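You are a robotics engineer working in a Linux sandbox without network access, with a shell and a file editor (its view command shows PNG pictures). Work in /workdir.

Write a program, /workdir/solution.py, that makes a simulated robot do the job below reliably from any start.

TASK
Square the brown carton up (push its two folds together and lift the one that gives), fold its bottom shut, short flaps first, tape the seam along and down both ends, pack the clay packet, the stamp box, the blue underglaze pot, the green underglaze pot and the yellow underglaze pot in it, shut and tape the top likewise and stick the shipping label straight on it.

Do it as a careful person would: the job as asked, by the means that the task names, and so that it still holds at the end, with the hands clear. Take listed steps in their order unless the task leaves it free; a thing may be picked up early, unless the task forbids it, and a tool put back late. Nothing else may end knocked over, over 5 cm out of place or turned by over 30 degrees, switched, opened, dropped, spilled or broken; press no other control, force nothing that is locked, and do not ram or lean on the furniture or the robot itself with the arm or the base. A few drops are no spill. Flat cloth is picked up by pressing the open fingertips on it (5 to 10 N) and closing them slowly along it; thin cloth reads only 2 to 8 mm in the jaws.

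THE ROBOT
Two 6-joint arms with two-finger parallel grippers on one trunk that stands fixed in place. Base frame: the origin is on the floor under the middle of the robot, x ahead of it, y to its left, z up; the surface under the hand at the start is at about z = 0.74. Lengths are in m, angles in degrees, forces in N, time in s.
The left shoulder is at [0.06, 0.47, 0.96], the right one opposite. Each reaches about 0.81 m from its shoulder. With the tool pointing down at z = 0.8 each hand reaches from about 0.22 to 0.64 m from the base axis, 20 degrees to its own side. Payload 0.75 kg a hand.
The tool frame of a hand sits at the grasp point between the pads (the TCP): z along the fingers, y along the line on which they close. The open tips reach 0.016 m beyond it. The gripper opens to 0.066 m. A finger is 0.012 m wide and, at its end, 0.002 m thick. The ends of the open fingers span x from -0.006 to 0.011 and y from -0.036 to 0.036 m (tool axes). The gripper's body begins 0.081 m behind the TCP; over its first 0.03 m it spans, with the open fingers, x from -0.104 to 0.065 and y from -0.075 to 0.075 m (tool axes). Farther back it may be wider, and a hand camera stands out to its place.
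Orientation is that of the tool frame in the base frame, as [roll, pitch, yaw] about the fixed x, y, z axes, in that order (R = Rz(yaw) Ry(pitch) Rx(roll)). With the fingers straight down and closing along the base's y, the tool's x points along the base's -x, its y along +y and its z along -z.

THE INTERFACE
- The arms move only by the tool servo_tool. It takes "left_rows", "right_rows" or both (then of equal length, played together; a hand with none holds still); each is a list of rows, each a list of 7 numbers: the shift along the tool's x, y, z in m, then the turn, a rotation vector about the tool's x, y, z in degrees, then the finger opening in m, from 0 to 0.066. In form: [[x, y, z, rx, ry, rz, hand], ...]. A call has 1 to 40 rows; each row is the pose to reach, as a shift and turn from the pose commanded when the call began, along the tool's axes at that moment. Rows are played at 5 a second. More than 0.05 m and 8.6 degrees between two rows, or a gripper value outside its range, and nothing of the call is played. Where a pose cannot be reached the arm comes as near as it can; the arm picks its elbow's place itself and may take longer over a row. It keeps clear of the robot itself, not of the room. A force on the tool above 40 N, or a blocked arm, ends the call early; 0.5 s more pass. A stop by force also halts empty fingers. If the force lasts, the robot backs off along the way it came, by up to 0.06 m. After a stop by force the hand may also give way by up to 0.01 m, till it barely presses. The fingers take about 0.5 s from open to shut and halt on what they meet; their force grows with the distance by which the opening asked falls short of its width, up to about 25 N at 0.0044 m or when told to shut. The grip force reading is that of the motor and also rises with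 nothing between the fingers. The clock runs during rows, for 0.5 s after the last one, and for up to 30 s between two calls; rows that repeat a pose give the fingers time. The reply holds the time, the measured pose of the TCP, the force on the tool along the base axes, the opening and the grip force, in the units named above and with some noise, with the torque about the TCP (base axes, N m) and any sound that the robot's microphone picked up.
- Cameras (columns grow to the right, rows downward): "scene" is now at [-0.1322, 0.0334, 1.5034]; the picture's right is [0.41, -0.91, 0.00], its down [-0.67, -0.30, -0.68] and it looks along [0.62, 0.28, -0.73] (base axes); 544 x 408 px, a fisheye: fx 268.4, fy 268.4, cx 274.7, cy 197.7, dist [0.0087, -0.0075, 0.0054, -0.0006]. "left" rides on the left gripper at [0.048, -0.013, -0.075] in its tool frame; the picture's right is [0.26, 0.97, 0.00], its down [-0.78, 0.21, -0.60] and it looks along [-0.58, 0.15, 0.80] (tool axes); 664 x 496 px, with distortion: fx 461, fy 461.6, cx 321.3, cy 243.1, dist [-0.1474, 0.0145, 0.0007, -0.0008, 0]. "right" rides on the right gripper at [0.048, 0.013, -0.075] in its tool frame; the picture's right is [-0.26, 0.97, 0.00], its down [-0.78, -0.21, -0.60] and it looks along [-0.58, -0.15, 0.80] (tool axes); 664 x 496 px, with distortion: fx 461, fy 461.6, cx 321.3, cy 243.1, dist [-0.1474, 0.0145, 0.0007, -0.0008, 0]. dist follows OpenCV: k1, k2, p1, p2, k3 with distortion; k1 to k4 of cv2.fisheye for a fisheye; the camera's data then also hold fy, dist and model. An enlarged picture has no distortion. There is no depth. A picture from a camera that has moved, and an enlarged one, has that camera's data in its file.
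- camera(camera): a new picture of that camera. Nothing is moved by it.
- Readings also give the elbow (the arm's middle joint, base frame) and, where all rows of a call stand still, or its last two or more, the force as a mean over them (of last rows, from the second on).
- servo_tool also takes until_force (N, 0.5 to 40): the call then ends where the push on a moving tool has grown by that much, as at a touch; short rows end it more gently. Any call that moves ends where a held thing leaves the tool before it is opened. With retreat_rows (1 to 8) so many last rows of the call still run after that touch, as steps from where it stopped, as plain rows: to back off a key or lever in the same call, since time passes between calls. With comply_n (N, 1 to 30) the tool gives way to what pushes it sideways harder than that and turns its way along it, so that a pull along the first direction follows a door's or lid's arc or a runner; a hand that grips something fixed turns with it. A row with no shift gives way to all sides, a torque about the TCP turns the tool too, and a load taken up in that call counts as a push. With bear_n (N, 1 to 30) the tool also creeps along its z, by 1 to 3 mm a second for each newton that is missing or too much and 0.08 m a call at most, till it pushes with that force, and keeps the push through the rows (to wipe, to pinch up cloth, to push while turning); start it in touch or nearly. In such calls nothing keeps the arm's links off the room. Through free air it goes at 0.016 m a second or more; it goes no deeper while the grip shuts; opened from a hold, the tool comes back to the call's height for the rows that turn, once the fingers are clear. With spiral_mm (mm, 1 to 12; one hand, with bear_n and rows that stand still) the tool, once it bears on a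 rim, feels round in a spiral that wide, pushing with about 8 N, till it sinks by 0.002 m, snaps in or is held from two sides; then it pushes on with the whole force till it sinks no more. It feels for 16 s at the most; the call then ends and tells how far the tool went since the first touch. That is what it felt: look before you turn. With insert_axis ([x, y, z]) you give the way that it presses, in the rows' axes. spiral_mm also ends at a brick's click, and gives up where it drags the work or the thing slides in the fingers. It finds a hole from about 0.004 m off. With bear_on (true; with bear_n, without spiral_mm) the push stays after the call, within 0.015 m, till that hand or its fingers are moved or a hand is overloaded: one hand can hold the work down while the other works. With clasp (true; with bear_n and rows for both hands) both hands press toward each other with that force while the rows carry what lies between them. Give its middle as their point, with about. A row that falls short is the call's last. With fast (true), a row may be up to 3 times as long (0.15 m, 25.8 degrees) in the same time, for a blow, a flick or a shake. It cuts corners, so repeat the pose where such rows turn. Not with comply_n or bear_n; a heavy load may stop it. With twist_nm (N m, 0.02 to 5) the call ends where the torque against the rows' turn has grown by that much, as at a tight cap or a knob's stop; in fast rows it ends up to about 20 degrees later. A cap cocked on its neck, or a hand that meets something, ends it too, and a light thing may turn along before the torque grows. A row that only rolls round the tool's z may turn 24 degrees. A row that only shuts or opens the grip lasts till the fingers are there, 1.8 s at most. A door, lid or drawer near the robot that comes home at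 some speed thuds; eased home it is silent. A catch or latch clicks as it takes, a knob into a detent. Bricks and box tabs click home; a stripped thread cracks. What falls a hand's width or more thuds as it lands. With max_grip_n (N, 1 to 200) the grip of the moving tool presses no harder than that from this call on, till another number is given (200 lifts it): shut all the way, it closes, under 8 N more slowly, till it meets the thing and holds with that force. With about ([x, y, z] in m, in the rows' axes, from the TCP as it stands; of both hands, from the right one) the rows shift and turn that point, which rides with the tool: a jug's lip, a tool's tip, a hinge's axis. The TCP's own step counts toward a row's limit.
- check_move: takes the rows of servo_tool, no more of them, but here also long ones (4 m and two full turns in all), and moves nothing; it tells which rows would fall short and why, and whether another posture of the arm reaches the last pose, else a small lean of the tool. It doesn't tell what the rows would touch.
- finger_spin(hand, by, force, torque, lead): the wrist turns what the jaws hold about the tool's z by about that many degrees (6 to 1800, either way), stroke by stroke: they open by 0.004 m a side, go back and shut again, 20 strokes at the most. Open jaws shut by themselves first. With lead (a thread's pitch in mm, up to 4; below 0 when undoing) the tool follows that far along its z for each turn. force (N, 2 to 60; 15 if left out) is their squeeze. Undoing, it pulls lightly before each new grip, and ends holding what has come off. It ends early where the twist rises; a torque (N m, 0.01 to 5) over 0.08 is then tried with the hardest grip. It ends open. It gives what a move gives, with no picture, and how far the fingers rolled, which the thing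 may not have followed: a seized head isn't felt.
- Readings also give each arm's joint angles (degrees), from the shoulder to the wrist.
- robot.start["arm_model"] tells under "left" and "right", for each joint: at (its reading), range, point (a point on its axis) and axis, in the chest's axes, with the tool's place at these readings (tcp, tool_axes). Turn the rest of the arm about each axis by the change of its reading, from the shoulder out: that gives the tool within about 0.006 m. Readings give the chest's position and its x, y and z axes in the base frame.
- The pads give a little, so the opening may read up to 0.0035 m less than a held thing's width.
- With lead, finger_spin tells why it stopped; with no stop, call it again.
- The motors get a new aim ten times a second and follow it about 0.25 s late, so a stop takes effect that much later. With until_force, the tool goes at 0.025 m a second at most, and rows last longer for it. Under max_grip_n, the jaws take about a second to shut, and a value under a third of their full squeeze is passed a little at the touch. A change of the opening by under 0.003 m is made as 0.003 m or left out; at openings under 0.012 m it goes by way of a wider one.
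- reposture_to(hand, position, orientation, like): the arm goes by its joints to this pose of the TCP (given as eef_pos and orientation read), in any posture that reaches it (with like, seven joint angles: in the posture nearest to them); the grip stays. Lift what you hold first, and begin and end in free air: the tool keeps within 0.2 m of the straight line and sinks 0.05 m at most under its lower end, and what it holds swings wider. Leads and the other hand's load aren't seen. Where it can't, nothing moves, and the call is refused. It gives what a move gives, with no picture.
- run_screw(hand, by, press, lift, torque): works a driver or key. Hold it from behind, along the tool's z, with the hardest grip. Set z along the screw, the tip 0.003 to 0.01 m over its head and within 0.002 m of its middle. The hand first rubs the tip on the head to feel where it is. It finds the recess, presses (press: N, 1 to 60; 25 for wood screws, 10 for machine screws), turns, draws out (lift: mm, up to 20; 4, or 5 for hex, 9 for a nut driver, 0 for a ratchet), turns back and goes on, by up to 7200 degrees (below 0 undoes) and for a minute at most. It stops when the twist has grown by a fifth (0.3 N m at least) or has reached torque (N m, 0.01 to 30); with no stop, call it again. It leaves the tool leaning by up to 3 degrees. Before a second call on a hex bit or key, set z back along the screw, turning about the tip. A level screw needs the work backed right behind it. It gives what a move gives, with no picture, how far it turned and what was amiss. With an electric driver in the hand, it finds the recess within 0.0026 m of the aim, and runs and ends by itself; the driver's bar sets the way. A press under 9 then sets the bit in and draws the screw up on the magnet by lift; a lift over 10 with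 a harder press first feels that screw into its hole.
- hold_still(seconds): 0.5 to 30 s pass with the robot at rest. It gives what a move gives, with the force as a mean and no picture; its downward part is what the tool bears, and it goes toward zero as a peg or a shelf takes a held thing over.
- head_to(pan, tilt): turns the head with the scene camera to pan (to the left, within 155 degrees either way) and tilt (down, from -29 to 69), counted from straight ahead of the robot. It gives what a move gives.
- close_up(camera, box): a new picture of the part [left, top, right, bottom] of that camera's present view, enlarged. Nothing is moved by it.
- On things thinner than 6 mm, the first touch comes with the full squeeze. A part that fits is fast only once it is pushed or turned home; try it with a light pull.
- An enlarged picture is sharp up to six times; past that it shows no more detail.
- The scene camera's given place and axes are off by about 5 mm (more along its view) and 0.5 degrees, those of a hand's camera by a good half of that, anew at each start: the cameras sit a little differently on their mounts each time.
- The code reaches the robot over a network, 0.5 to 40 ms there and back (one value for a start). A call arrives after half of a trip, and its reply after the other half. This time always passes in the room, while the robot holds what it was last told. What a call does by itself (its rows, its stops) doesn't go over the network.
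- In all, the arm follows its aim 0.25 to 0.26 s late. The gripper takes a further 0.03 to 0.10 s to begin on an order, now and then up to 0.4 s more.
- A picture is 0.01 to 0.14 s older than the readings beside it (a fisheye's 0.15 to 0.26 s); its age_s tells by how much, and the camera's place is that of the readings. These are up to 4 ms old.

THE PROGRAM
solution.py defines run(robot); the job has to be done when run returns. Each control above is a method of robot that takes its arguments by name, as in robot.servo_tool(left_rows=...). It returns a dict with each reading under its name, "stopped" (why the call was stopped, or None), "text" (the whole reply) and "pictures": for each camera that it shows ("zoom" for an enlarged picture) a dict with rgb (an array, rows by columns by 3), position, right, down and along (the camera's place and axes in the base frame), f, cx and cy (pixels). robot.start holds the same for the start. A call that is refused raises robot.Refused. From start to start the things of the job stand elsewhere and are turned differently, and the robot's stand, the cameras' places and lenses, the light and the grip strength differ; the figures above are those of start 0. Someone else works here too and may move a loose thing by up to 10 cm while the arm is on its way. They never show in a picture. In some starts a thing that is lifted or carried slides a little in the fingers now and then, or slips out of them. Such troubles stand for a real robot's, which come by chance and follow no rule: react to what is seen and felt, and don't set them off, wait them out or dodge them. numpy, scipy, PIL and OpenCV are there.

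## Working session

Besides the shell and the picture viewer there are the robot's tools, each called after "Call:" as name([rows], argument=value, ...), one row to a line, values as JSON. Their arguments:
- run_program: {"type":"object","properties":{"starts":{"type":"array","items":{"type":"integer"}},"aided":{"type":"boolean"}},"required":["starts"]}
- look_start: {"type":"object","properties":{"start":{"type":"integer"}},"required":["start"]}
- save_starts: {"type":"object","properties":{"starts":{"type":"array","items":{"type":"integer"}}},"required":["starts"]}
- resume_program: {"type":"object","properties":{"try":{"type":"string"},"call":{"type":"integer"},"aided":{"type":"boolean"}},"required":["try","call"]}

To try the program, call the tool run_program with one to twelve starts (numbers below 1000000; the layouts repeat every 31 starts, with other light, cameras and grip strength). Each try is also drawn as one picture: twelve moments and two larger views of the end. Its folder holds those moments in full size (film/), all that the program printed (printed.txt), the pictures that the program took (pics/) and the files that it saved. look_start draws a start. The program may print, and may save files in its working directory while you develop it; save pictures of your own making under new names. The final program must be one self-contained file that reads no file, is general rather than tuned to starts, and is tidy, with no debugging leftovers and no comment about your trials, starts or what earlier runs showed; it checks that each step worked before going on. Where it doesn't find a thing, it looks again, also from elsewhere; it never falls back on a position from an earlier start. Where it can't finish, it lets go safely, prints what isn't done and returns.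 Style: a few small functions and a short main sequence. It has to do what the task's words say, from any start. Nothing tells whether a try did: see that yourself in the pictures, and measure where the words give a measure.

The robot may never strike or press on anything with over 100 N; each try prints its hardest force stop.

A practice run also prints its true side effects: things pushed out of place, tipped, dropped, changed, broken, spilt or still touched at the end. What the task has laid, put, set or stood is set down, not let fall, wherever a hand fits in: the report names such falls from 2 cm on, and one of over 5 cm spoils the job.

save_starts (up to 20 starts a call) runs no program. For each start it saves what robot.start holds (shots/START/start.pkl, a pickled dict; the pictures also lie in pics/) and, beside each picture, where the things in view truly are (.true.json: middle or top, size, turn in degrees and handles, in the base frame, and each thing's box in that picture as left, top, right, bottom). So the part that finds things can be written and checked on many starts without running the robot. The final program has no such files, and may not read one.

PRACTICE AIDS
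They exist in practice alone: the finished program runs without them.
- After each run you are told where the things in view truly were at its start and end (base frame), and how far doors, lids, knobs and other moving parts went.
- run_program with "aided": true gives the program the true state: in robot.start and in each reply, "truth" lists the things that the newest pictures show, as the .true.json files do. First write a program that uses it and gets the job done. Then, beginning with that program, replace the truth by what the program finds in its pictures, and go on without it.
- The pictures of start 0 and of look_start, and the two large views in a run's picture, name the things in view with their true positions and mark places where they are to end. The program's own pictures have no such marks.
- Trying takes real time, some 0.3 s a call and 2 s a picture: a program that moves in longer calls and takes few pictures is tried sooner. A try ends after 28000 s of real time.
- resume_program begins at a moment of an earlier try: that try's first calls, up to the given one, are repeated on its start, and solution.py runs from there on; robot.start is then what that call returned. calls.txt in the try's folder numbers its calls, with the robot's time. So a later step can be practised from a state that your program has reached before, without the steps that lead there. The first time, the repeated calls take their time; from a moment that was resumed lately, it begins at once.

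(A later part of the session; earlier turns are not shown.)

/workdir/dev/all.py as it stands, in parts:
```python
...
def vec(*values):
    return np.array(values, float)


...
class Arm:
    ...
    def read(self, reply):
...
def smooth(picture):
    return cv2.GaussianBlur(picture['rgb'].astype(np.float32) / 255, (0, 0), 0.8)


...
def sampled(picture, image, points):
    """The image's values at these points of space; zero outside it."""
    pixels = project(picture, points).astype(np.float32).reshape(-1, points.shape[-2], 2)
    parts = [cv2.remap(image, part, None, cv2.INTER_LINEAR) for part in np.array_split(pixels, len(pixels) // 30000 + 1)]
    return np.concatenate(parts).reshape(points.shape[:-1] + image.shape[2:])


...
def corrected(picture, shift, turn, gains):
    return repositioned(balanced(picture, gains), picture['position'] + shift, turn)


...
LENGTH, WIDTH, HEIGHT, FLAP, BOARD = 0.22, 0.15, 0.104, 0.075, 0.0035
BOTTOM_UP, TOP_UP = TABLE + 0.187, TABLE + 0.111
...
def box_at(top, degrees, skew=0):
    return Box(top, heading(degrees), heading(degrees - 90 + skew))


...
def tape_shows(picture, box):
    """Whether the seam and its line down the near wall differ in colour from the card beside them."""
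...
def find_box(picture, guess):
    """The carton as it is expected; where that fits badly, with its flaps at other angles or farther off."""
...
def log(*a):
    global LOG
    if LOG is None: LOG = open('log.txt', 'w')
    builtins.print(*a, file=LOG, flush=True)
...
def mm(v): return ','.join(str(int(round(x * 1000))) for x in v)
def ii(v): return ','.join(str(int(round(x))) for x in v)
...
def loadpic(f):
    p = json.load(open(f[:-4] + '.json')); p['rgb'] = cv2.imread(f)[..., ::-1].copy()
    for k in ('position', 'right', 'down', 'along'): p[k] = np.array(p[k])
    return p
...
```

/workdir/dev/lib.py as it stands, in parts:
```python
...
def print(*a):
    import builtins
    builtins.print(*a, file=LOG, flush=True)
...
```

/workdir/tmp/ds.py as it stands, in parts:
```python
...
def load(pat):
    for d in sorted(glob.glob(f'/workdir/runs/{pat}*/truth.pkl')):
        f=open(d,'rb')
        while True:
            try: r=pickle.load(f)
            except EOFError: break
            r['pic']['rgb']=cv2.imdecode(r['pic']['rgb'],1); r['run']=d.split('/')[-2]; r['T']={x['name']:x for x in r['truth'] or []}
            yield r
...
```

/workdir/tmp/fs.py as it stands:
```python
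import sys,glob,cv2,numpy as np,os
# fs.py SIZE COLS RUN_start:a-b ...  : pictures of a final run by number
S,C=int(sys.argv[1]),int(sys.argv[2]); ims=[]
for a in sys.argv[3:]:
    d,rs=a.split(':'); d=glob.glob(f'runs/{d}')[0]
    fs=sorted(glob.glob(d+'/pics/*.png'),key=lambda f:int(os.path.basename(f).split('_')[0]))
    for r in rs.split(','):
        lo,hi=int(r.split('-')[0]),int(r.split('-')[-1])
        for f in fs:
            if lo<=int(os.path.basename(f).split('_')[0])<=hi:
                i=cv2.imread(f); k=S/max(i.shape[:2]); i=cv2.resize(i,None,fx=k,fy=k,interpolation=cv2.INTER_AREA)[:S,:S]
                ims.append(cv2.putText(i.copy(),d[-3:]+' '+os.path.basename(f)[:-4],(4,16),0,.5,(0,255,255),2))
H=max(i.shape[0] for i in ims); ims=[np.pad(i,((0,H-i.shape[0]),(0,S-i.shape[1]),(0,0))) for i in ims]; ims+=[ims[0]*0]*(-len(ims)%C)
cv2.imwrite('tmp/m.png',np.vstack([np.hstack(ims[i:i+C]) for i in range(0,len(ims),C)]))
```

View /workdir/tmp/m.png

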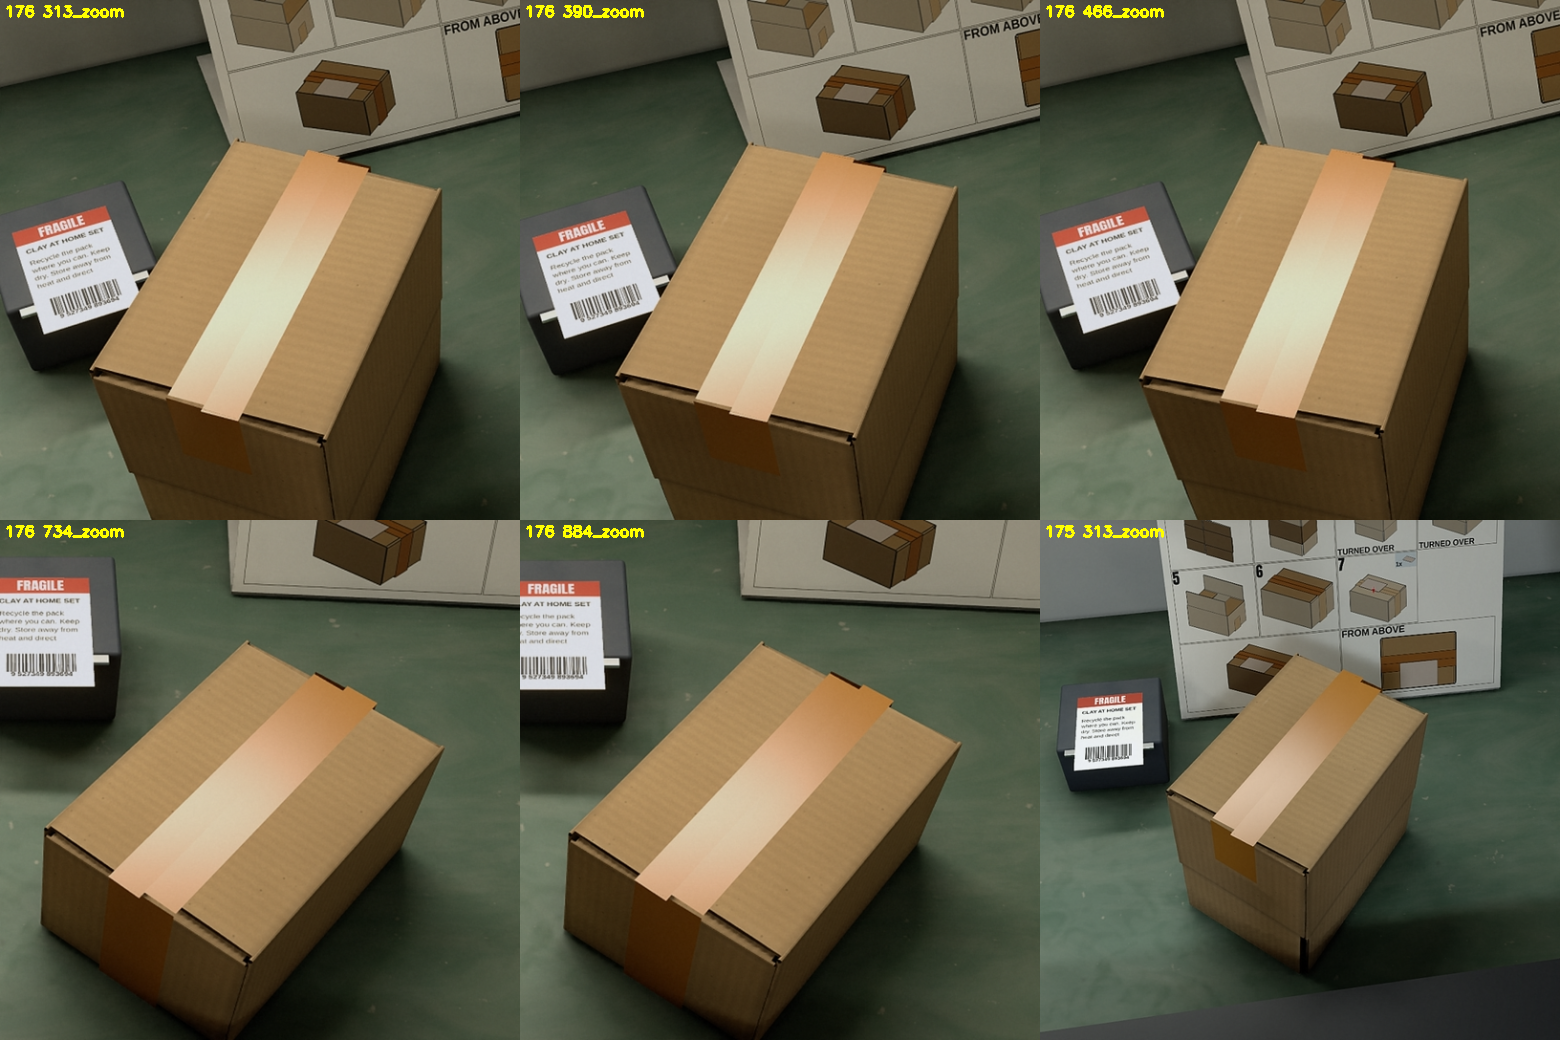

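```bash
cd /workdir && grep -n "def smooth" -A6 dev/p1_sight.py; grep -n "def sampled" -A10 dev/p1_sight.py; grep -n "def find_box" -A22 dev/p1_sight.py; grep -n "class Box\|^Box" -A30 dev/p*.py | head -60; cat runs/173_start176/pics/313_zoom.json; ls runs/173_start176/pics | sed -n 1,200p | tr '\n' ' '; cat dev/all.py
```

```text
53:def smooth(picture):
54-    return cv2.GaussianBlur(picture['rgb'].astype(np.float32) / 255, (0, 0), 0.8)
55-
56-
57-def coloured(picture, colour):
58-    """The mask of one of the COLOURS. The green of the pot is told from the table's by how much purer it is."""
59-    mask = np.any([hue_mask(picture, *shade) for shade in COLOURS[colour]], axis=0)
80:def sampled(picture, image, points):
81-    """The image's values at these points of space; zero outside it."""
82-    pixels = project(picture, points).astype(np.float32).reshape(-1, points.shape[-2], 2)
83-    parts = [cv2.remap(image, part, None, cv2.INTER_LINEAR) for part in np.array_split(pixels, len(pixels) // 30000 + 1)]
84-    return np.concatenate(parts).reshape(points.shape[:-1] + image.shape[2:])
85-
86-
87-def placed(vectors, yaws):
88-    c, s = (f(yaws).reshape((-1,) + (1,) * (vectors.ndim - 1)) for f in (cos, sin))
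89-    x, y, z = np.moveaxis(vectors, -1, 0)
90-    return np.stack([c * x - s * y, s * x + c * y, z + 0 * c], axis=-1)
485:def find_box(picture, guess):
486-    """The carton as it is expected; where that fits badly, with its flaps at other angles or farther off."""
487-    z, best, highest = guess.top[2], None, 0.018
488-    for spread in (vec(0.012, 0.012, 5, 5, *[8] * 4), vec(0.012, 0.012, 5, 5, *[30] * 4), vec(0.04, 0.04, 14, 8, *[15] * 4)):
489-        numbers, score = fit_carton(picture, partial(standing, z), vec(*guess.top[:2], azimuth(guess.t), 0, *guess.flaps), spread)
490-        log('   score', round(score, 3), ii(numbers[4:]))
491-        if score > highest:
492-            best, highest = box_at(level(numbers, z), *numbers[2:4])._replace(flaps=numbers[4:]), score + 0.003
493-        if highest > 0.075:
494-            break
495-    return best
496-
497-
498-# A thing on the table that hands and carton are to stay clear of; its length lies along yaw.
499-Block = namedtuple('Block', 'p yaw length width height')
500-
501-
502-def clearance(points, blocks):
503-    """The least distance of the points from the blocks; below zero inside."""
504-    least = 1
505-    for block in blocks:
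506-        local = (np.reshape(points, (-1, 3)) - level(block.p, TABLE)) @ rot(Z, block.yaw)
507-        q = abs(local) - (block.length / 2, block.width / 2, block.height)
dev/p1_sight.py:195:Box = namedtuple('Box', 'top t s flaps', defaults=(np.zeros(4),))
dev/p1_sight.py-196-
dev/p1_sight.py-197-
dev/p1_sight.py-198-def box_at(top, degrees, skew=0):
dev/p1_sight.py-199-    return Box(top, heading(degrees), heading(degrees - 90 + skew))
dev/p1_sight.py-200-
dev/p1_sight.py-201-
dev/p1_sight.py-202-FLAT = outline(oblong(0.376, 0.259, TABLE + 0.009), 14)
dev/p1_sight.py-203-LABEL_LEVEL = TABLE + 0.075
dev/p1_sight.py-204-LABEL = outline(oblong(0.114, 0.076, LABEL_LEVEL), 10)
dev/p1_sight.py-205-# The gun's axes: x from where its handle is gripped to its nose, z up as it lies on its side.
dev/p1_sight.py-206-HANDLE, HUB, ROLLER = vec(-0.047, 0, 0), vec(0.077, 0.026, 0), vec(0.183, -0.033, 0)
dev/p1_sight.py-207-GUN = joined(disc(0.054, Z * 0.793)._replace(body=np.zeros((0, 3))), disc(0.0375, Z * 0.796), outline(oblong(0.13, 0.021, 0.784, HANDLE - HUB), 10))
dev/p1_sight.py-208-SIDE_PLATE = np.array([(0.067, 0.015, 0.796), (0.194, 0.031, 0.799), (0.24, 0.04, 0.799), (0.164, -0.037, 0.798), (0.067, -0.039, 0.795)])
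dev/p1_sight.py-209-GUN_ON_ITS_BACK = outline(SIDE_PLATE, 10)._replace(body=np.array([(0, 0, 0.77), (0.025, 0, 0.77), (0.13, -0.05, 0.793), (0.15, -0.05, 0.793)]))
dev/p1_sight.py-210-HELD_GUN = joined(*(disc(radius, centre + Z * z)._replace(body=np.zeros((0, 3))) for radius, centre, z in ((0.054, HUB, 0.024), (0.012, ROLLER, 0.025))),
dev/p1_sight.py-211-                  disc(0.0375, HUB + Z * 0.027), line(ROLLER + vec(0.012, 0, -0.024), ROLLER + vec(0.012, 0, 0.024), 12))
dev/p1_sight.py-212-
dev/p1_sight.py-213-# Where the gun is to be gripped, and the way of its nose.
dev/p1_sight.py-214-Gun = namedtuple('Gun', 'p yaw on_its_back')
dev/p1_sight.py-215-
dev/p1_sight.py-216-# The width is what the jaws take, at the height grasp.
dev/p1_sight.py-217-Kind = namedtuple('Kind', 'width length height grasp weight colour shape')
dev/p1_sight.py-218-Good = namedtuple('Good', 'p yaw score kind')
dev/p1_sight.py-219-
dev/p1_sight.py-220-
dev/p1_sight.py-221-def packet(width, length, height, weight, colour):
dev/p1_sight.py-222-    return Kind(width, length, height, 0.031, weight, colour, cuboid(width, length, height))
dev/p1_sight.py-223-
dev/p1_sight.py-224-
dev/p1_sight.py-225-def standing_pot(colour):
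{"position": [-0.1363, -0.0257, 1.494], "right": [-0.3422, -0.9396, 0.0], "down": [-0.7606, 0.277, -0.5872], "along": [0.5517, -0.2009, -0.8094], "f": 1225.6, "cx": 466.9, "cy": 422.8, "age_s": 0.174}000_left.json 000_left.png 000_right.json 000_right.png 000_scene.json 000_scene.png 004_scene.json 004_scene.png 005_zoom.json 005_zoom.png 006_zoom.json 006_zoom.png 007_zoom.json 007_zoom.png 008_zoom.json 008_zoom.png 011_left.json 011_left.png 013_left.json 013_left.png 016_left.json 016_left.png 019_left.json 019_left.png 021_left.json 021_left.png 025_left.json 025_left.png 027_left.json 027_left.png 030_zoom.json 030_zoom.png 033_right.json 033_right.png 036_right.json 036_right.png 038_right.json 038_right.png 041_right.json 041_right.png 043_right.json 043_right.png 046_right.json 046_right.png 048_right.json 048_right.png 055_left.json 055_left.png 070_left.json 070_left.png 084_left.json 084_left.png 099_left.json 099_left.png 113_right.json 113_right.png 127_zoom.json 127_zoom.png 130_left.json 130_left.png 143_zoom.json 143_zoom.png 153_zoom.json 153_zoom.png 165_zoom.json 165_zoom.png 168_scene.json 168_scene.png 169_zoom.json 169_zoom.png 177_zoom.json 177_zoom.png 186_zoom.json 186_zoom.png 196_zoom.json 196_zoom.png 204_zoom.json 204_zoom.png 211_zoom.json 211_zoom.png 219_zoom.json 219_zoom.png 233_zoom.json 233_zoom.png 240_zoom.json 240_zoom.png 241_zoom.json 241_zoom.png 254_zoom.json 254_zoom.png 264_zoom.json 264_zoom.png 268_zoom.json 268_zoom.png 270_zoom.json 270_zoom.png 273_zoom.json 273_zoom.png 276_zoom.json 276_zoom.png 278_zoom.json 278_zoom.png 283_zoom.json 283_zoom.png 310_zoom.json 310_zoom.png 312_zoom.json 312_zoom.png 313_zoom.json 313_zoom.png 317_zoom.json 317_zoom.png 318_zoom.json 318_zoom.png 331_zoom.json 331_zoom.png 342_zoom.json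 342_zoom.png 346_zoom.json 346_zoom.png 348_zoom.json 348_zoom.png 350_zoom.json 350_zoom.png 353_zoom.json 353_zoom.png 355_zoom.json 355_zoom.png 360_zoom.json 360_zoom.png 387_zoom.json 387_zoom.png 389_zoom.json 389_zoom.png 390_zoom.json 390_zoom.png 394_zoom.json 394_zoom.png 395_zoom.json 395_zoom.png 408_zoom.json 408_zoom.png 418_zoom.json 418_zoom.png 423_zoom.json 423_zoom.png 425_zoom.json 425_zoom.png 427_zoom.json 427_zoom.png 430_zoom.json 430_zoom.png 432_zoom.json 432_zoom.png 437_zoom.json 437_zoom.png 463_zoom.json 463_zoom.png 465_zoom.json 465_zoom.png 466_zoom.json 466_zoom.png 469_right.json 469_right.png 472_zoom.json 472_zoom.png 482_zoom.json 482_zoom.png 491_zoom.json 491_zoom.png 498_zoom.json 498_zoom.png 514_zoom.json 514_zoom.png 523_zoom.json 523_zoom.png 525_scene.json 525_scene.png 526_zoom.json 526_zoom.png 528_scene.json 528_scene.png 529_zoom.json 529_zoom.png 533_left.json 533_left.png 538_zoom.json 538_zoom.png 546_zoom.json 546_zoom.png 549_left.json 549_left.png 554_zoom.json 554_zoom.png 563_zoom.json 563_zoom.png 566_left.json 566_left.png 571_zoom.json 571_zoom.png """Set a flat carton up, tape its bottom, pack it, tape its top and stick the label on.

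The steps are listed in STEPS, at the end of the file. Things are found by fitting their outlines to the pictures,
and the arms are led by a model of their soft joints. Lengths are in m, angles in degrees and forces in N.
"""
from collections import namedtuple
from contextlib import suppress
from functools import partial
from itertools import chain, product

import cv2
import numpy as np
from scipy.optimize import least_squares
from scipy.spatial.transform import Rotation

TABLE = 0.74
X, Y, Z = np.eye(3)
ZERO = np.zeros(3)


class Failure(Exception):
    """A step did not work."""


class Blocked(Failure):
    """An arm has met something."""


class Unseen(Failure):
    """A thing is not to be found in the pictures."""


class Astray(Failure):
    """The tape gun has left its way."""


class Dropped(Failure):
    """What a hand carried has slipped out of it."""


# ---------------------------------------------------------------- geometry

def vec(*values):
    return np.array(values, float)


def norm(v):
    return float(np.linalg.norm(v))


def unit(v):
    return np.asarray(v, float) / norm(v)


def cos(degrees):
    return np.cos(np.radians(degrees))


def sin(degrees):
    return np.sin(np.radians(degrees))


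def wrap(degrees, period=360):
    return (degrees + period / 2) % period - period / 2


def heading(degrees):
    return X * cos(degrees) + Y * sin(degrees)


def azimuth(v):
    return float(np.degrees(np.arctan2(v[1], v[0])))


def level(p, z=0.0):
    return vec(p[0], p[1], z)


def turned(rotvec):
    return Rotation.from_rotvec(rotvec, degrees=True).as_matrix()


def rot(axis, degrees):
    return turned(unit(axis) * degrees)


def rotvec(R):
    return Rotation.from_matrix(R).as_rotvec(degrees=True)


def frame(z, y=None, x=None):
    """Tool axes with the fingers along z, and y or x as near as can be to the one given."""
    z = unit(z)
    y = unit(np.cross(z, x) if y is None else y - np.dot(y, z) * z)
    return np.column_stack([np.cross(y, z), y, z])


def sloped(direction, degrees):
    """A level direction, tipped down."""
    return direction * cos(degrees) - Z * sin(degrees)


DOWN = frame(-Z, Y)


# ---------------------------------------------------------------- arms

UPPER_ARM, FOREARM, HAND, BEND = 0.3058, 0.3, 0.1997, 11.27
TIP, OPEN, REACH = 0.016, 0.066, 0.58
JOINT_RANGE = np.array([[-172, 172], [-100, 68], [5, 175], [-172, 172], [-102, 124], [-172, 172]])
STIFFNESS = vec(75, 230, 160, 100, 170, 12)
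FRICTION = vec(0.25, 0.5, 0.38, 0.14, 0.12, 0.38)
SAG = vec(0, 0.4, 0.1, 0, 0, 0)

# A waypoint: place, axes, opening, and the force that the hand is to exert. None keeps what was.
Way = namedtuple('Way', 'p R grip push', defaults=(None,) * 4)


class Arm:
    """The readings, the aim and the kinematics of one arm."""

    def __init__(self, side, reply):
        self.side, self.sign = side, 1 if side == 'left' else -1
        self.shoulder = vec(0.06, 0.47 * self.sign, 0.96)
        self.errors = np.zeros(12)  # of the joints' readings, of the camera's place and of its axes
        self.hold(0, ZERO, ZERO)
        self.read(reply)
        self.aim_here(min(self.width, OPEN))

    def read(self, reply):
        key = self.side + '_'
        if key + 'eef_pos' in reply:
            self.as_read = (np.array(reply[key + 'eef_pos']), Rotation.from_euler('xyz', reply[key + 'orientation'], degrees=True).as_matrix())
            self.force = np.array(reply[key + 'contact_force'])
            self.width = reply[key + 'width']
            self.q = np.array(reply[key + 'joint angles'])[[0, 1, 3, 4, 5, 6]]
            self.p, self.R = self.amended(*self.as_read, self.q, self.errors)

    def amended(self, p, R, q, errors):
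        """The true place and axes of something on the hand that is read at p, R."""
        (p0, R0), (p1, R1) = self.chain(q)[:2], self.chain(q + errors[:6])[:2]
        return p1 + R1 @ R0.T @ (p - p0), R1 @ R0.T @ R

    def camera(self, picture, q, errors):
        """The hand's picture with its camera where it truly is."""
        tool = self.chain(q)[1]
        p, turn = self.amended(picture['position'] + tool @ errors[6:9], turned(tool @ errors[9:]), q, errors)
        return repositioned(picture, p, turn)

    def hold(self, weight, middle, lever):
        """The weight in the hand, its middle and the point that pushes (tool axes)."""
        self.weight, self.middle, self.lever = weight, middle, lever

    def aim_here(self, grip):
        self.goal = Way(self.p, self.R, grip, ZERO)
        self.command = self.as_read
        self.goal_q, self.slack = self.q + self.errors[:6], np.zeros(6)

    def chain(self, q):
        """The tool's place and axes, the joints' axes and a point on each."""
        base = rot(Z, -self.sign * q[0])
        elbow = self.shoulder + base @ rot(Y, q[1] + BEND) @ Z * UPPER_ARM
        fore = base @ rot(Y, q[1] + q[2])
        wrist = elbow + fore @ Z * FOREARM
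        roll = fore @ rot(Z, -self.sign * q[3])
        R = roll @ rot(Y, q[4]) @ rot(Z, -self.sign * q[5])
        axes = [-self.sign * Z, base @ Y, base @ Y, -self.sign * fore @ Z, roll @ Y, -self.sign * R @ Z]
        return wrist + R @ Z * HAND, R, np.array(axes), np.array([self.shoulder] * 2 + [elbow] + [wrist] * 3)

    def solve(self, p, R, near=None):
        """Joint angles for a pose (those nearest to near, else with the wrist bent down), or None."""
        w = p - R @ Z * HAND - self.shoulder
        d = norm(w)
        if not 0.1 < d < UPPER_ARM + FOREARM - 0.003:
            return None
        lean = np.degrees(np.arctan2(norm(w[:2]), w[2]))
        upper = lean - np.degrees(np.arccos((UPPER_ARM ** 2 + d * d - FOREARM ** 2) / (2 * UPPER_ARM * d))) - BEND
        fore = lean + np.degrees(np.arccos((FOREARM ** 2 + d * d - UPPER_ARM ** 2) / (2 * FOREARM * d)))
        M = (rot(Z, azimuth(w)) @ rot(Y, fore)).T @ R
        found = []
        for s in (1, -1):
            q = vec(-self.sign * azimuth(w), upper, fore - upper, -self.sign * azimuth(s * M[:, 2]),
                    s * np.degrees(np.arccos(np.clip(M[2, 2], -1, 1))), -self.sign * azimuth(s * M[2] * (-1, 1, 1)))
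            if np.all((q - self.errors[:6] > JOINT_RANGE[:, 0]) & (q - self.errors[:6] < JOINT_RANGE[:, 1])):
                found.append(q)
        return min(found, key=lambda q: q[4] < 0 if near is None else norm(q - near), default=None)

    def compensate(self, way):
        """The pose to command so that the soft joints come to rest at way and exert its push."""
        q = self.solve(way.p, way.R, self.goal_q)
        if q is None:
            return self.amended(way.p, way.R, self.goal_q, -self.errors)
        self.slack = np.clip(self.slack + (q - self.goal_q) * 4, -FRICTION, FRICTION)
        self.goal_q = q
        _, _, axes, points = self.chain(q)
        torque = sum(np.sum(axes * np.cross(way.p + way.R @ at - points, force), axis=1)
                     for at, force in ((self.lever, way.push), (self.middle, Z * self.weight)))
        return self.chain(q - self.errors[:6] + self.slack - SAG + np.degrees(torque / STIFFNESS))[:2]

    def trim(self, gain=0.8):
        """Take what the free arm misses its goal by as an offset of the command."""
        p, R = self.command
        self.command = (p + gain * (self.p - self.goal.p), turned(gain * rotvec(self.R @ self.goal.R.T)) @ R)

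    def tip(self):
        return self.p + self.R @ Z * TIP

    def reaches(self, way):
< truncated lines 281-2286 >
... find_held_label(bot.zoom(corner, 0.1), corner, yaw)
        lab(bot); log('   label', seen and (mm((seen.p - corner) @ rot(Z, yaw)), round(seen.yaw - yaw, 1), round(seen.score, 2)))
        if not seen:
            return None
        across, twist = heading(yaw + 90), seen.yaw - yaw
        aim = Place(aim.p - across * (across @ (seen.p - corner)), aim.yaw - twist * (abs(twist) > SAG_TWIST))
    return aim


def lay_label(bot, box, middle, aim):
    """Let the free end touch first, draw the held end back and down, and leave the label under the right hand."""
    left, right = bot.arms

    def held(along, up, grip=None):
        return at_label(aim.p + box.t * along + Z * up, aim.yaw, grip)

    def dab(along, up=0.0):
        return right.touch(middle + box.t * along + Z * up, frame(sloped(box.t, 70), y=box.s), 0.042, -Z * 7 * (up == 0))

    bot.move({left: [held(0.012, 0.065), held(0.028, 0.045), held(0.04, 0.022), held(0.046, 0.008)]}, 0.03)
    bot.zoom(middle, .13); lab(bot)
    bot.swing({right: dab(-0.02, 0.08)})
    bot.fly({right: dab(-0.02, 0.02)})
    bot.move({right: [dab(-0.02, 0.001), dab(-0.02)]}, 0.04)
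    bot.move({left: [held(0.046, 0.012, 0.014)] * 3})
    bot.move({left: held(0.08, 0.014)}, 0.03)
    bot.fly({left: held(0.11, 0.12)})
    bot.zoom(middle, .13); lab(bot)
    last = -0.02
    for along in (0.002, 0.024, 0.046, -0.044):
        step = [dab(last, 0.001), dab(last, 0.018), dab(along, 0.018), dab(along, 0.001)]
        bot.move({right: step + [dab(along)] * 2}, 0.05)
        last = along
    bot.move({right: [dab(last, 0.001), dab(last, 0.06)]})


def stick_label(bot, bench):
    """Lay the label lengthwise on the far half of the top, as the instruction sheet shows it."""
    for _ in range(4):
        box = bench.see_box(90, 90)
        middle, yaw = box.top + Z * BOARD + box.s * LABEL_OFFSET, azimuth(-box.t)
        take_label(bot, bench.see_label())
        aim = aim_label(bot, middle, yaw)
        if aim:
            lay_label(bot, box, middle, aim)
            return check_label(bot, bench.see_box(90, 90))
    raise Failure('the label cannot be picked up')


def check_label(bot, box):
    guess = Place(box.top + box.s * LABEL_OFFSET, azimuth(-box.t))
    shape = outline(oblong(0.114, 0.076, box.top[2] + BOARD), 10)
    label = bot.find('label on the carton', lambda picture: best_fit(paper(picture), shape, 'white', [guess], 0.04, 25, 0.55), box.top, 0.16)
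    lab(bot); log('   stuck', mm((label.p - box.top) @ np.column_stack([box.t, box.s])), round(label.yaw - guess.yaw, 1), round(label.score, 2))
    if abs(label.yaw - guess.yaw) > 10:
        raise Failure('the label is not straight')


# ---------------------------------------------------------------- the job

STEPS = (('check the arms by their cameras', true_up),
         ('make room on the table', clear_the_table),
         ('square the carton up', open_carton),
         ('stand it bottom up', stand_up),
         ('spread the long bottom flaps', spread_bottom),
         ('fold the short bottom flaps', shut_short_flaps),
         ('shut and tape the bottom', seal),
         ('turn the carton over', turn_over),
         ('bend the top flaps out', flare),
         ('pack the goods', pack_all),
         ('raise the top flaps', bring_back),
         ('fold the short top flaps', shut_short_flaps),
         ('shut and tape the top', seal),
         ('stick the label on', stick_label))


def persist(bot, bench, step):
    """Do a step. Where an arm meets something or a thing is lost from sight, back off, look and begin anew."""
    for _ in range(2):
        with suppress(Blocked, Unseen):
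            return step(bot, bench)
        log('BLOCKED', bot.n)
        bot.back_off(*bot.arms)
        bench.see_carton()
    return step(bot, bench)


def run(robot):
    bot, to_do = Robot(robot), list(STEPS)
    try:
        bench = Bench(bot)
        for _, step in STEPS:
            persist(bot, bench, step)
            del to_do[0]
    except Exception as trouble:
        print(f'Stopped: {trouble}. Not done: {"; ".join(name for name, _ in to_do)}.')
        with suppress(Failure, robot.Refused):
            bot.back_off(*bot.arms)

# ---- DEV ONLY
import builtins, json, pickle, sys
np.set_printoptions(precision=4, suppress=True, linewidth=200)
LOG = None
RESUME = None
CHECK = 0
def log(*a):
    global LOG
    if LOG is None: LOG = open('log.txt', 'w')
    builtins.print(*a, file=LOG, flush=True)
def where():
    import traceback; return '>'.join(f.name for f in traceback.extract_stack() if 'solution' in f.filename and f.name not in('run','main','play','move','call','where','<lambda>','<genexpr>'))
def GunOf(p, yaw, k): return Gun(p, yaw, k is True)
def mm(v): return ','.join(str(int(round(x * 1000))) for x in v)
def ii(v): return ','.join(str(int(round(x))) for x in v)
Arm.__str__ = lambda s: f"{s.side[0].upper()} p{mm(s.p)} e{mm(s.p-s.goal.p)} r{ii(rotvec(s.R@s.goal.R.T))} f{ii(s.force)} w{s.width*1000:.0f} q{ii(s.q)} |"
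_Robot = Robot
class Robot(_Robot):
    tag = bench = trace = None; cams = ()
    def snap(s, cam='scene'): return s.call('camera', camera=cam)['pictures'][cam]
    def __init__(s, api):
        s.n = 0; s.last = api.start; s.quiet = False; s.mem = {}; s.heard = []
        if RESUME:
            s.api = api; r0 = api.start if 'left_eef_pos' in api.start else api.hold_still(seconds=.5); st = min(pickle.loads(RESUME), key=lambda st: sum(norm(st[k]['p'] - r0[k + '_eef_pos']) for k in ('left', 'right'))); s.n = st['n'] + (r0 is not api.start); s.mem = st['mem']
            s.left, s.right = Arm.__new__(Arm), Arm.__new__(Arm); s.arms = (s.left, s.right)
            for a, k in zip(s.arms, ('left', 'right')): a.hold(0, ZERO, ZERO); a.errors = np.zeros(12); a.__dict__.update(st[k]); a.goal = Way(*a.goal); a.goal_q = a.q + a.errors[:6]; a.__dict__.setdefault('as_read', (a.p, a.R))
            s.scene = dict(st['scene'], rgb=np.zeros((408, 544, 3), np.uint8)); s.correction = st.get('correction', (ZERO, np.eye(3), np.ones(3, np.float32)))
            if st.get('bench'):
                s.bench = Bench.__new__(Bench); s.bench.__dict__.update(dict(tube=None, box=None)); s.bench.__dict__.update({k: ({'tube': Tube, 'box': Box, 'gun': GunOf, 'gun_home': GunOf}.get(k, Place)(*v) if isinstance(v, tuple) else {n: Good(*p[:3], GOODS[n][p[3] if len(p) > 3 else 0]) for n, p in v.items()} if isinstance(v, dict) else v) for k, v in st['bench'].items()}, bot=s)
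                s.bench.__dict__.setdefault('gun_home', s.bench.gun)
        else: super().__init__(api)
        s.sf = open('state.pkl', 'wb'); s.tf = open('truth.pkl', 'wb')
    def save(s):
        st = dict(n=s.n, mem=s.mem, scene={k: v for k, v in (s.scene or {}).items() if k != 'rgb'}, correction=s.correction, bench=s.bench and {k: (tuple(v) if isinstance(v, tuple) else {n: (*p[:3], int(p.kind is not GOODS[n][0])) for n, p in v.items()} if isinstance(v, dict) else v) for k, v in s.bench.__dict__.items() if k != 'bot'}, **{a.side: dict(a.__dict__, goal=tuple(a.goal)) for a in s.arms})
        pickle.dump(st, s.sf); s.sf.flush()
    def call(s, name, **kw):
        if name == 'servo_tool' and CHECK:
            t = s.api.check_move(**{k: v for k, v in kw.items() if k.endswith('rows')})['text']
            if 'short' in t.replace('no row falls short','') or CHECK>1: log('   ? ', s.n + 1, where(), t[:400].replace('\n',' '))
        s.save(); s.n += 1
        r = s.last = super().call(name, **kw)
        if name in ('camera', 'close_up'):
            for k, p in r['pictures'].items(): pickle.dump(dict(n=s.n, cam=k, tag=s.tag, truth=r.get('truth'), pic=dict(p, rgb=cv2.imencode('.png', p['rgb'])[1]), correction=s.correction, arms=[(a.p, a.R, a.width, a.q) for a in s.arms]), s.tf); s.tf.flush()
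        if name == 'servo_tool':
            extra = [l for l in r['text'].split('\n') if l and not l.startswith(('t:', 'left', 'right', 'chest', 'head', 'stops so far', 'truth'))]
            if extra: log('   !', s.n, where(), *[e[:300] for e in extra])
        return r
    def play(s, steps, options):
        for a in steps[0]:
            q = a.goal_q
            for i, st in enumerate(steps):
                q2 = a.solve(st[a].p, st[a].R, q)
                if q2 is None: log('   ! no IK', s.n + 1, a.side, i, mm(st[a].p), 'd', round(norm(st[a].p - st[a].R @ Z * HAND - a.shoulder), 3), where()); break
                if np.abs(q2 - q).max() > 40: log('   ! jump', s.n + 1, a.side, i, ii(q), ii(q2))
                q = q2
        ok = super().play(steps, options)
        if not s.quiet or ok or s.trace: log(s.n, *steps[0])
        if s.trace: s.zoom(s.bench.box.top, s.trace); s.st(s.bench.box, '   '); [s.snap(c) for c in s.cams]
        return ok
    def truth(s):
        t = s.last.get('truth') or []
        return {x['name']: x for x in t}
    def angles(s):
        T = s.truth()
        log('   T', ' '.join(sorted(''.join(w[0] for w in k.split()[2:4]) + '=' + str(round(t['now'])) for k, t in T.items() if 'now' in t)), *[(mm(t.get('centre', t.get('top'))), t.get('yaw'), t.get('tilt')) for k, t in T.items() if k in ('brown carton', 'brown carton inside')])
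    def st(s, box, k=''):
        T = s.truth(); B = lambda p: mm([(np.array(p) - box.top) @ a for a in (box.t, box.s, Z)])
        log(k, *[n[0] + ':' + B(T['brown carton ' + n + ' wall']['centre']) for n in ('left', 'right') if 'brown carton ' + n + ' wall' in T], *[a.side[0].upper() + B(a.tip()) + ' e' + mm(a.p - a.goal.p) for a in s.arms],
            ' '.join(sorted(''.join(w[0] for w in k.split()[2:4]) + '=' + str(round(t['now'])) for k, t in T.items() if 'now' in t and 'back wall' not in k and 'right wall' not in k)))
    def gun(s):
        t = s.truth().get('red tape gun'); log('   G', t and {k: v for k, v in t.items() if k in ('centre', 'yaw', 'tilt', 'handles', 'foot_top_z')})
    def parts(s, word='carton'):
        for k, t in s.truth().items():
            if word in k: log('   P', k, *[t[x] for x in ('centre', 'top', 'size', 'yaw', 'tilt', 'now', 'foot_top_z') if x in t])
def rep(b,box,k=''):
    R=b.right; g=b.truth().get('red tape gun'); T=b.truth()
    ang=' '.join(sorted(''.join(w[0] for w in n.split()[2:4])+'='+str(round(t['now'])) for n,t in T.items() if 'now' in t and 'back wall' not in n and 'right wall' not in n))
    B=lambda p:mm([(np.array(p)-box.top)@a for a in(box.t,box.s,Z)])
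    if not g: return log(k,'no gun',ang)
    h=np.array(g['handles'][0]); d=unit(np.array(g['centre'])-h); G0=R.R@GUN_GRIP.R.T; gz=unit(np.cross(d,G0[:,1])); gx=cos(11)*d-sin(11)*np.cross(gz,d); gy=np.cross(gz,gx)
    e=d@R.R; log(k,'pv',round(54-np.degrees(np.arctan2(e[0],e[2]))),round(np.degrees(np.arcsin(e[1]))+11),'true',B(h+gx*.235+gy*ROLLER[1]),'be',round(np.degrees(np.arctan2(-gx[2],-gx@box.t))),'ln',round(np.degrees(np.arcsin(gx@box.s))),'f',ii([R.force@a for a in(box.t,box.s,Z)]),*[n[0]+':'+B(T['brown carton '+n+' wall']['centre']) for n in('left',) if 'brown carton '+n+' wall' in T],*[x for x in ang.split() if 5<int(x[3:])<87])
def loadpic(f):
    p = json.load(open(f[:-4] + '.json')); p['rgb'] = cv2.imread(f)[..., ::-1].copy()
    for k in ('position', 'right', 'down', 'along'): p[k] = np.array(p[k])
    return p
def run(api):
    b = Robot(api)
    try: main(b)
    except Failure as e:
        import traceback; log('FAILURE', e, [(f.name, f.lineno) for f in traceback.extract_tb(e.__traceback__)][1:])
    finally: b.save()
def true_goods(b):
    b.snap(); out={}
    for k,t in b.truth().items():
        n=k.replace(' underglaze','')
        if n in GOODS: out[n]=Place(np.array(t['centre']),t['yaw'] if 'pot' not in n else 90)
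    return out
def true_box(b,z=None,near=110):
    b.snap(); T=b.truth(); C=lambda n:T.get('brown carton'+n) and np.array(T['brown carton'+n]['centre'])
    f,k,l,r=C(''),C(' back wall'),C(' left wall'),C(' right wall')
    if f is not None and k is not None: c=(f+k)/2; az=azimuth(f-k)+90
    elif l is not None and r is not None: c=(l+r)/2; az=azimuth(l-r)
    else: log('   no walls',[n for n in T if 'carton' in n]); return Box(*b.mem['box'])
    box=box_at(level(c,z or c[2]+.052),near+wrap(az-near,180)); b.mem['box']=tuple(box); log('   box',mm(box.top),round(azimuth(box.t),1),'c',mm(c),*([round(azimuth(l-r)%180,1)] if l is not None and r is not None else [])); return box
def true_roller(b,box):
    b.snap(); R=b.right; g=b.truth().get('red tape gun')
    h=np.array(g['handles'][0]); d=unit(np.array(g['centre'])-h); G0=R.R@GUN_GRIP.R.T; gz=unit(np.cross(d,G0[:,1])); gx=cos(11)*d-sin(11)*np.cross(gz,d); gy=np.cross(gz,gx)
    return (h+gx*.235+gy*ROLLER[1]-box.top)@np.column_stack([box.t,box.s,Z])

def _tube(b):
    T=b.truth(); t=T.get('brown carton'); a=[(x['now'] if 'back' not in k else 180-x['now']) for k,x in T.items() if k.endswith('wall') and 'now' in x]
    return t and a and Tube(level(t['centre'],TABLE),t['yaw'],a[0])
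def _box(T,guess):
    C=lambda n:T.get('brown carton'+n) and np.array(T['brown carton'+n]['centre']); y=(T.get('brown carton') or T.get('brown carton inside') or {}).get('yaw')
    a=[(x['now'] if 'back' not in k else 180-x['now']) for k,x in T.items() if k.endswith('wall') and 'now' in x]
    if y is None or not a: return None
    up=1 if guess.top[2]>.9 else -1; u=heading(y); n=heading(y+90*up); v=heading(y+a[0]*up)
    cs=[c+d for c,d in((C(''),v*.075+n*.00175),(C(' back wall'),-v*.075-n*.00175),(C(' left wall'),u*.1117),(C(' right wall'),-u*.1117)) if c is not None]
    A=lambda v,near:v*np.sign(v@near)
    return Box(level(np.mean(cs,axis=0),guess.top[2]),A(u,guess.t),A(v,guess.s))
def see_tube(s,*a,f=Bench.see_tube):
    b=s.bot; b.tag=('tube',tuple(s.tube))
    try: x=f(s,*a)
    finally: b.tag=None
    t=_tube(b); log(b.n,'tube',mm(x.p),ii(x[1:]),*(['err',mm((x.p-t.p)[:2]),ii([x.yaw-t.yaw,x.angle-t.angle])] if t else [])); return x
def see_box(s,long,short,*a,f=Bench.see_box,**k):
    b=s.bot; L=np.broadcast_to(long,2); b.tag=('box',tuple(s.box._replace(flaps=(L[0],short,L[1],short))))
    try: x=f(s,long,short,*a,**k)
    finally: b.tag=None
    t=_box(b.truth(),x); log(b.n,'box',mm(x.top),round(azimuth(x.t)),'skew',round(skew(x)),*(['err',mm((x.top-t.top)[:2]),ii([azimuth(x.t)-azimuth(t.t),skew(x)-skew(t)])] if t else []),ii(x.flaps),flapstr(b)); return x
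def flapstr(b): return ' '.join(sorted(''.join(w[0] for w in k.split()[2:4])+'='+str(round(t['now'])) for k,t in b.truth().items() if 'now' in t and 'wall' not in k and abs(t['now'])>2))
Bench.see_tube=see_tube; Bench.see_box=see_box
def far_view(b,box):
    R=b.right; w=R.touch(box.top-box.t*.21+Z*.02,frame(sloped(box.t,80),x=-box.t),OPEN,ZERO)
    b.swing({R:R.touch(w.p+Z*.09,w.R,OPEN,ZERO)}); b.fly({R:w}); b.snap('right'); b.rest(*b.arms); b.zoom(box.top-Z*.04,.17)
def lab(b):
    t=b.truth().get('shipping label'); L=b.left
    log('   L',t and (mm(t['centre']),t['yaw'],t.get('tilt'),t.get('foot_top_z'),'tool',mm((np.array(t['centre'])-L.tip())@L.R)),'tip',mm(L.tip()),'e',mm(L.p-L.goal.p),'w',round(L.width*1e4))
```

```bash
cd /workdir && grep -n "def see_box" -A22 dev/p*.py; grep -n "def station" -A12 dev/p*.py; grep -n "def zoom" -A22 dev/p0_base.py; grep -n "class Picture" -A30 dev/p*.py | head -50
```

```text
dev/p1_sight.py:542:    def see_box(self, long, short, free=None):
dev/p1_sight.py-543-        """Look at the upright carton, whose flaps should stand at these angles; the free arms (else both) make way."""
dev/p1_sight.py-544-        self.bot.rest(*(self.bot.arms if free is None else free))
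dev/p1_sight.py-545-        far, near = np.broadcast_to(long, 2)
dev/p1_sight.py-546-        guess = self.box._replace(flaps=(far, short, near, short))
dev/p1_sight.py-547-        self.box = self.bot.find('carton', lambda picture: find_box(picture, guess), guess.top - Z * 0.05, 0.24)
dev/p1_sight.py-548-        return self.box
dev/p1_sight.py-549-
dev/p1_sight.py-550-    def see_carton(self):
dev/p1_sight.py-551-        if self.box:
dev/p1_sight.py-552-            self.see_box(self.box.flaps[::2], self.box.flaps[1::2].mean())
dev/p1_sight.py-553-        elif self.tube:
dev/p1_sight.py-554-            self.see_tube(vec(0.02, 0.02, 8, 30))
dev/p1_sight.py-555-
dev/p1_sight.py-556-    def station(self, z):
dev/p1_sight.py-557-        """Where the carton is shut and taped."""
dev/p1_sight.py-558-        return box_at(vec(max(0.39, self.near + 0.09), -0.09, z), 138)
dev/p1_sight.py-559-
dev/p1_sight.py-560-    def packing_place(self):
dev/p1_sight.py-561-        x = max(0.36, self.near + 0.08)
dev/p1_sight.py-562-        return box_at(vec(x, 0.06 + (x - 0.36) / 2, TOP_UP), 90)
dev/p1_sight.py-563-
dev/p1_sight.py-564-    def seek(self, picture, name):
dev/p1_sight.py:556:    def station(self, z):
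dev/p1_sight.py-557-        """Where the carton is shut and taped."""
dev/p1_sight.py-558-        return box_at(vec(max(0.39, self.near + 0.09), -0.09, z), 138)
dev/p1_sight.py-559-
dev/p1_sight.py-560-    def packing_place(self):
dev/p1_sight.py-561-        x = max(0.36, self.near + 0.08)
dev/p1_sight.py-562-        return box_at(vec(x, 0.06 + (x - 0.36) / 2, TOP_UP), 90)
dev/p1_sight.py-563-
dev/p1_sight.py-564-    def seek(self, picture, name):
dev/p1_sight.py-565-        last = self.goods.get(name)
dev/p1_sight.py-566-
dev/p1_sight.py-567-        def allowed(p):
dev/p1_sight.py-568-            on_table = 0.2 < p[0] < self.near + 0.43 and -0.35 < p[1] < self.left
348:    def zoom(self, point, radius):
349-        """An enlarged picture from the head's camera of what lies within radius of point."""
350-        u, v = project(self.scene, point)[0]
351-        half = radius / norm(point - self.scene['position']) * self.scene['f']
352-        height, width = self.scene['rgb'].shape[:2]
353-        box = [max(0, u - half), max(0, v - half), min(width - 1, u + half), min(height - 1, v + half)]
354-        return corrected(self.call('close_up', camera='scene', box=[int(b) for b in box])['pictures']['zoom'], *self.correction)
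355-
356-    def rest(self, *arms):
357-        """Take these arms up and out of the way."""
358-        goals = {arm: Way(vec(0.3, 0.47 * arm.sign, 1.08), DOWN, OPEN, ZERO) for arm in arms}
359-        if all(norm(arm.goal.p - way.p) < 0.001 for arm, way in goals.items()):
360-            return
361-        low = [arm for arm in arms if arm.goal.p[2] < 1.0]
362-        if low:
363-            self.fly({arm: arm.touch(level(arm.tip(), min(1.02, arm.p[2] + 0.12)), arm.goal.R, None, ZERO) for arm in low})
364-        self.swing(goals)
365-
366-    def back_off(self, *arms):
367-        """Set down what these hands hold, open them, draw them back the way they point and take them away."""
368-        for arm in arms:
369-            if arm.weight:
370-                arm.hold(0, ZERO, ZERO)
```

```bash
cd /workdir && cat > tmp/tc.py <<'E'
import sys; sys.path.insert(0,'dev'); import all as A; from all import *
A.log=lambda *a: print(*a)
for n,z in ((313,BOTTOM_UP),(390,BOTTOM_UP),(466,BOTTOM_UP),(734,TOP_UP),(884,TOP_UP)):
    p=loadpic(f'runs/173_start176/pics/{n}_zoom.png')
    import glob
    q=loadpic(f'runs/173_start176/pics/{n-1}_zoom.png')
    # centre of the zoom
    c=q['position']+q['along']*0
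    d=p['along']+p['right']*(p['rgb'].shape[1]/2-p['cx'])/p['f']+p['down']*(p['rgb'].shape[0]/2-p['cy'])/p['f']
    top=p['position']+d*(z-p['position'][2])/d[2]
    b=find_box(q,box_at(top,138)._replace(flaps=np.ones(4)*90))
    print(n,p['rgb'].shape,mm(top),b and (mm(b.top),ii(b.flaps)))
    if b:
        print(tape_shows(p,b))
        s=cv2.cvtColor(smooth(p),cv2.COLOR_RGB2HSV)
        pts=b.top+b.t*(LENGTH/2+BOARD)-np.outer((0.012,0.02,0.028,0.036),Z)
        a=sampled(p,s,pts[:,None]+np.outer((-.045,-.012,0,.012,.045),b.s)); print((a[...,1]*100).round().astype(int).tolist(),(a[...,2].mean()*255).round())
E
python3 tmp/tc.py 2>&1 | grep -v score
```

```text
313 (544, 544, 3) 402,-92,927 ('385,-98,927', '96,86,90,93')
   shows 10,11,16,23,28,32,33,31,27,22 7,7,7,7
False
[[68, 91, 89, 84, 67], [68, 91, 89, 85, 72], [69, 91, 87, 85, 70], [67, 91, 90, 87, 72]] 67.0
390 (544, 544, 3) 406,-92,927 ('388,-100,927', '99,88,91,93')
   shows 10,11,15,21,27,32,33,32,28,23 8,8,8,8
False
[[66, 92, 92, 89, 70], [66, 93, 92, 91, 73], [67, 91, 91, 91, 73], [67, 91, 91, 91, 72]] 66.0
466 (544, 544, 3) 401,-93,927 ('387,-99,927', '93,86,93,94')
   shows 9,11,15,21,28,32,33,31,25,22 9,9,8,8
True
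[[66, 95, 93, 92, 71], [67, 93, 92, 94, 75], [66, 94, 93, 93, 74], [67, 94, 92, 92, 75]] 66.0
734 (544, 544, 3) 388,-121,851 ('379,-112,851', '93,94,86,95')
   shows 11,9,11,16,21,25,25,25,22,17 9,8,8,8
False
[[67, 95, 93, 91, 70], [67, 93, 93, 94, 70], [70, 94, 94, 93, 72], [70, 95, 93, 93, 70]] 64.0
884 (544, 544, 3) 390,-127,851 ('382,-120,851', '93,94,86,95')
   shows 12,9,10,15,19,23,25,24,21,17 9,9,9,9
True
[[67, 94, 93, 94, 72], [66, 94, 93, 93, 71], [68, 96, 93, 92, 71], [68, 93, 95, 94, 71]] 65.0
```

```bash
cd /workdir && cat > tmp/tc2.py <<'E'
import sys,glob,re,os; sys.path.insert(0,'dev'); import all as A; from all import *
A.log=lambda *a: None
out=[]
for f in sorted(glob.glob('runs/*/log.txt')+glob.glob('runs/*/*/log.txt'),key=lambda f:int(f.split('/')[1].split('_')[0])):
    L=open(f).read().split('\n'); d='/'.join(f.split('/')[:2]); want={}
    for i,l in enumerate(L):
        if l.startswith('   shows'):
            m=next((re.match(r'(\d+) box (\S+) (-?\d+) skew (-?\d+)',x) for x in L[i::-1] if re.match(r'\d+ box ',x)),None)
            if m: want[int(m[1])+1]=(box_at(vec(*map(int,m[2].split(',')))/1000,int(m[3]),0),l.split()[-1])
    tp=os.path.join(os.path.dirname(f),'truth.pkl')
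    if not want or not os.path.exists(tp): continue
    with open(tp,'rb') as h:
        while True:
            try: r=pickle.load(h)
            except Exception: break
            if r['n'] in want and r['cam']=='zoom':
                b,w=want[r['n']]; p=dict(r['pic']); p['rgb']=cv2.imdecode(p['rgb'],1); p=corrected(p,*r['correction'])
                s=cv2.cvtColor(smooth(p),cv2.COLOR_RGB2HSV)[...,1]
                res=[]
                for zs in ((0.015,0.025,0.035),(0.012,0.02,0.028,0.036)):
                    mid=b.top+b.t*(LENGTH/2+BOARD)-np.outer(zs,Z)
                    a=sampled(p,s,mid[:,None]+np.outer(np.linspace(-.048,.048,9),b.s))
                    res.append(int((a[:,3:6]-np.maximum(a[:,:3],a[:,6:])).min(axis=0).max()*100))
                out.append((min(map(int,w.split(','))),*res,d[5:],r['n']))
print(len(out))
out.sort(); print(out[:16])
out.sort(key=lambda x:x[2]); print(out[:22]); print(np.percentile([o[2] for o in out],[10,25,50,75]))
E
timeout 400 python3 tmp/tc2.py
```

```text
290
[(0, -3, -2, '149_start130', 531), (0, -2, -3, '122_start1', 252), (0, -1, -2, '149_start130', 605), (0, -1, -1, '132_start36', 260), (0, -1, -1, '150_start1090', 260), (0, -1, -1, '150_start1090', 333), (0, 0, -1, '149_start130', 679), (1, -2, 0, '112_start21', 237), (1, -1, -1, '112_start21', 307), (1, -1, 0, '142_start129', 262), (1, 0, -2, '149_start130', 753), (1, 0, -1, '112_start20', 619), (1, 0, -1, '142_start131', 280), (1, 1, 1, '112_start21', 866), (2, -4, -4, '132_start86', 518), (2, 0, 0, '112_start21', 638)]
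[(2, -4, -4, '132_start86', 518), (0, -2, -3, '122_start1', 252), (0, -3, -2, '149_start130', 531), (0, -1, -2, '149_start130', 605), (1, 0, -2, '149_start130', 753), (0, -1, -1, '132_start36', 260), (0, -1, -1, '150_start1090', 260), (0, -1, -1, '150_start1090', 333), (0, 0, -1, '149_start130', 679), (1, -1, -1, '112_start21', 307), (1, 0, -1, '112_start20', 619), (1, 0, -1, '142_start131', 280), (1, -2, 0, '112_start21', 237), (1, -1, 0, '142_start129', 262), (2, 0, 0, '112_start21', 638), (2, 1, 0, '112_start21', 788), (1, 1, 1, '112_start21', 866), (3, 1, 1, '142_start129', 335), (2, 2, 2, '112_start21', 714), (4, 12, 3, '149_start1021', 513), (2, 3, 5, '132_start36', 332), (9, 17, 10, '112_start22', 474)]
[24. 27. 30. 32.]
```

```bash
cd /workdir && ls runs/173_start183/pics | grep png | awk -F_ '$1>365 && $1<470' | tr '\n' ' '; python3 tmp/fs.py 400 4 173_start183:400-450
```

```text
370_zoom.png 375_left.png 380_zoom.png 388_zoom.png 391_left.png 397_zoom.png 405_zoom.png 408_left.png 413_zoom.png 422_zoom.png 425_left.png 430_zoom.png 438_zoom.png 441_left.png 447_zoom.png 458_zoom.png 468_zoom.png 
```

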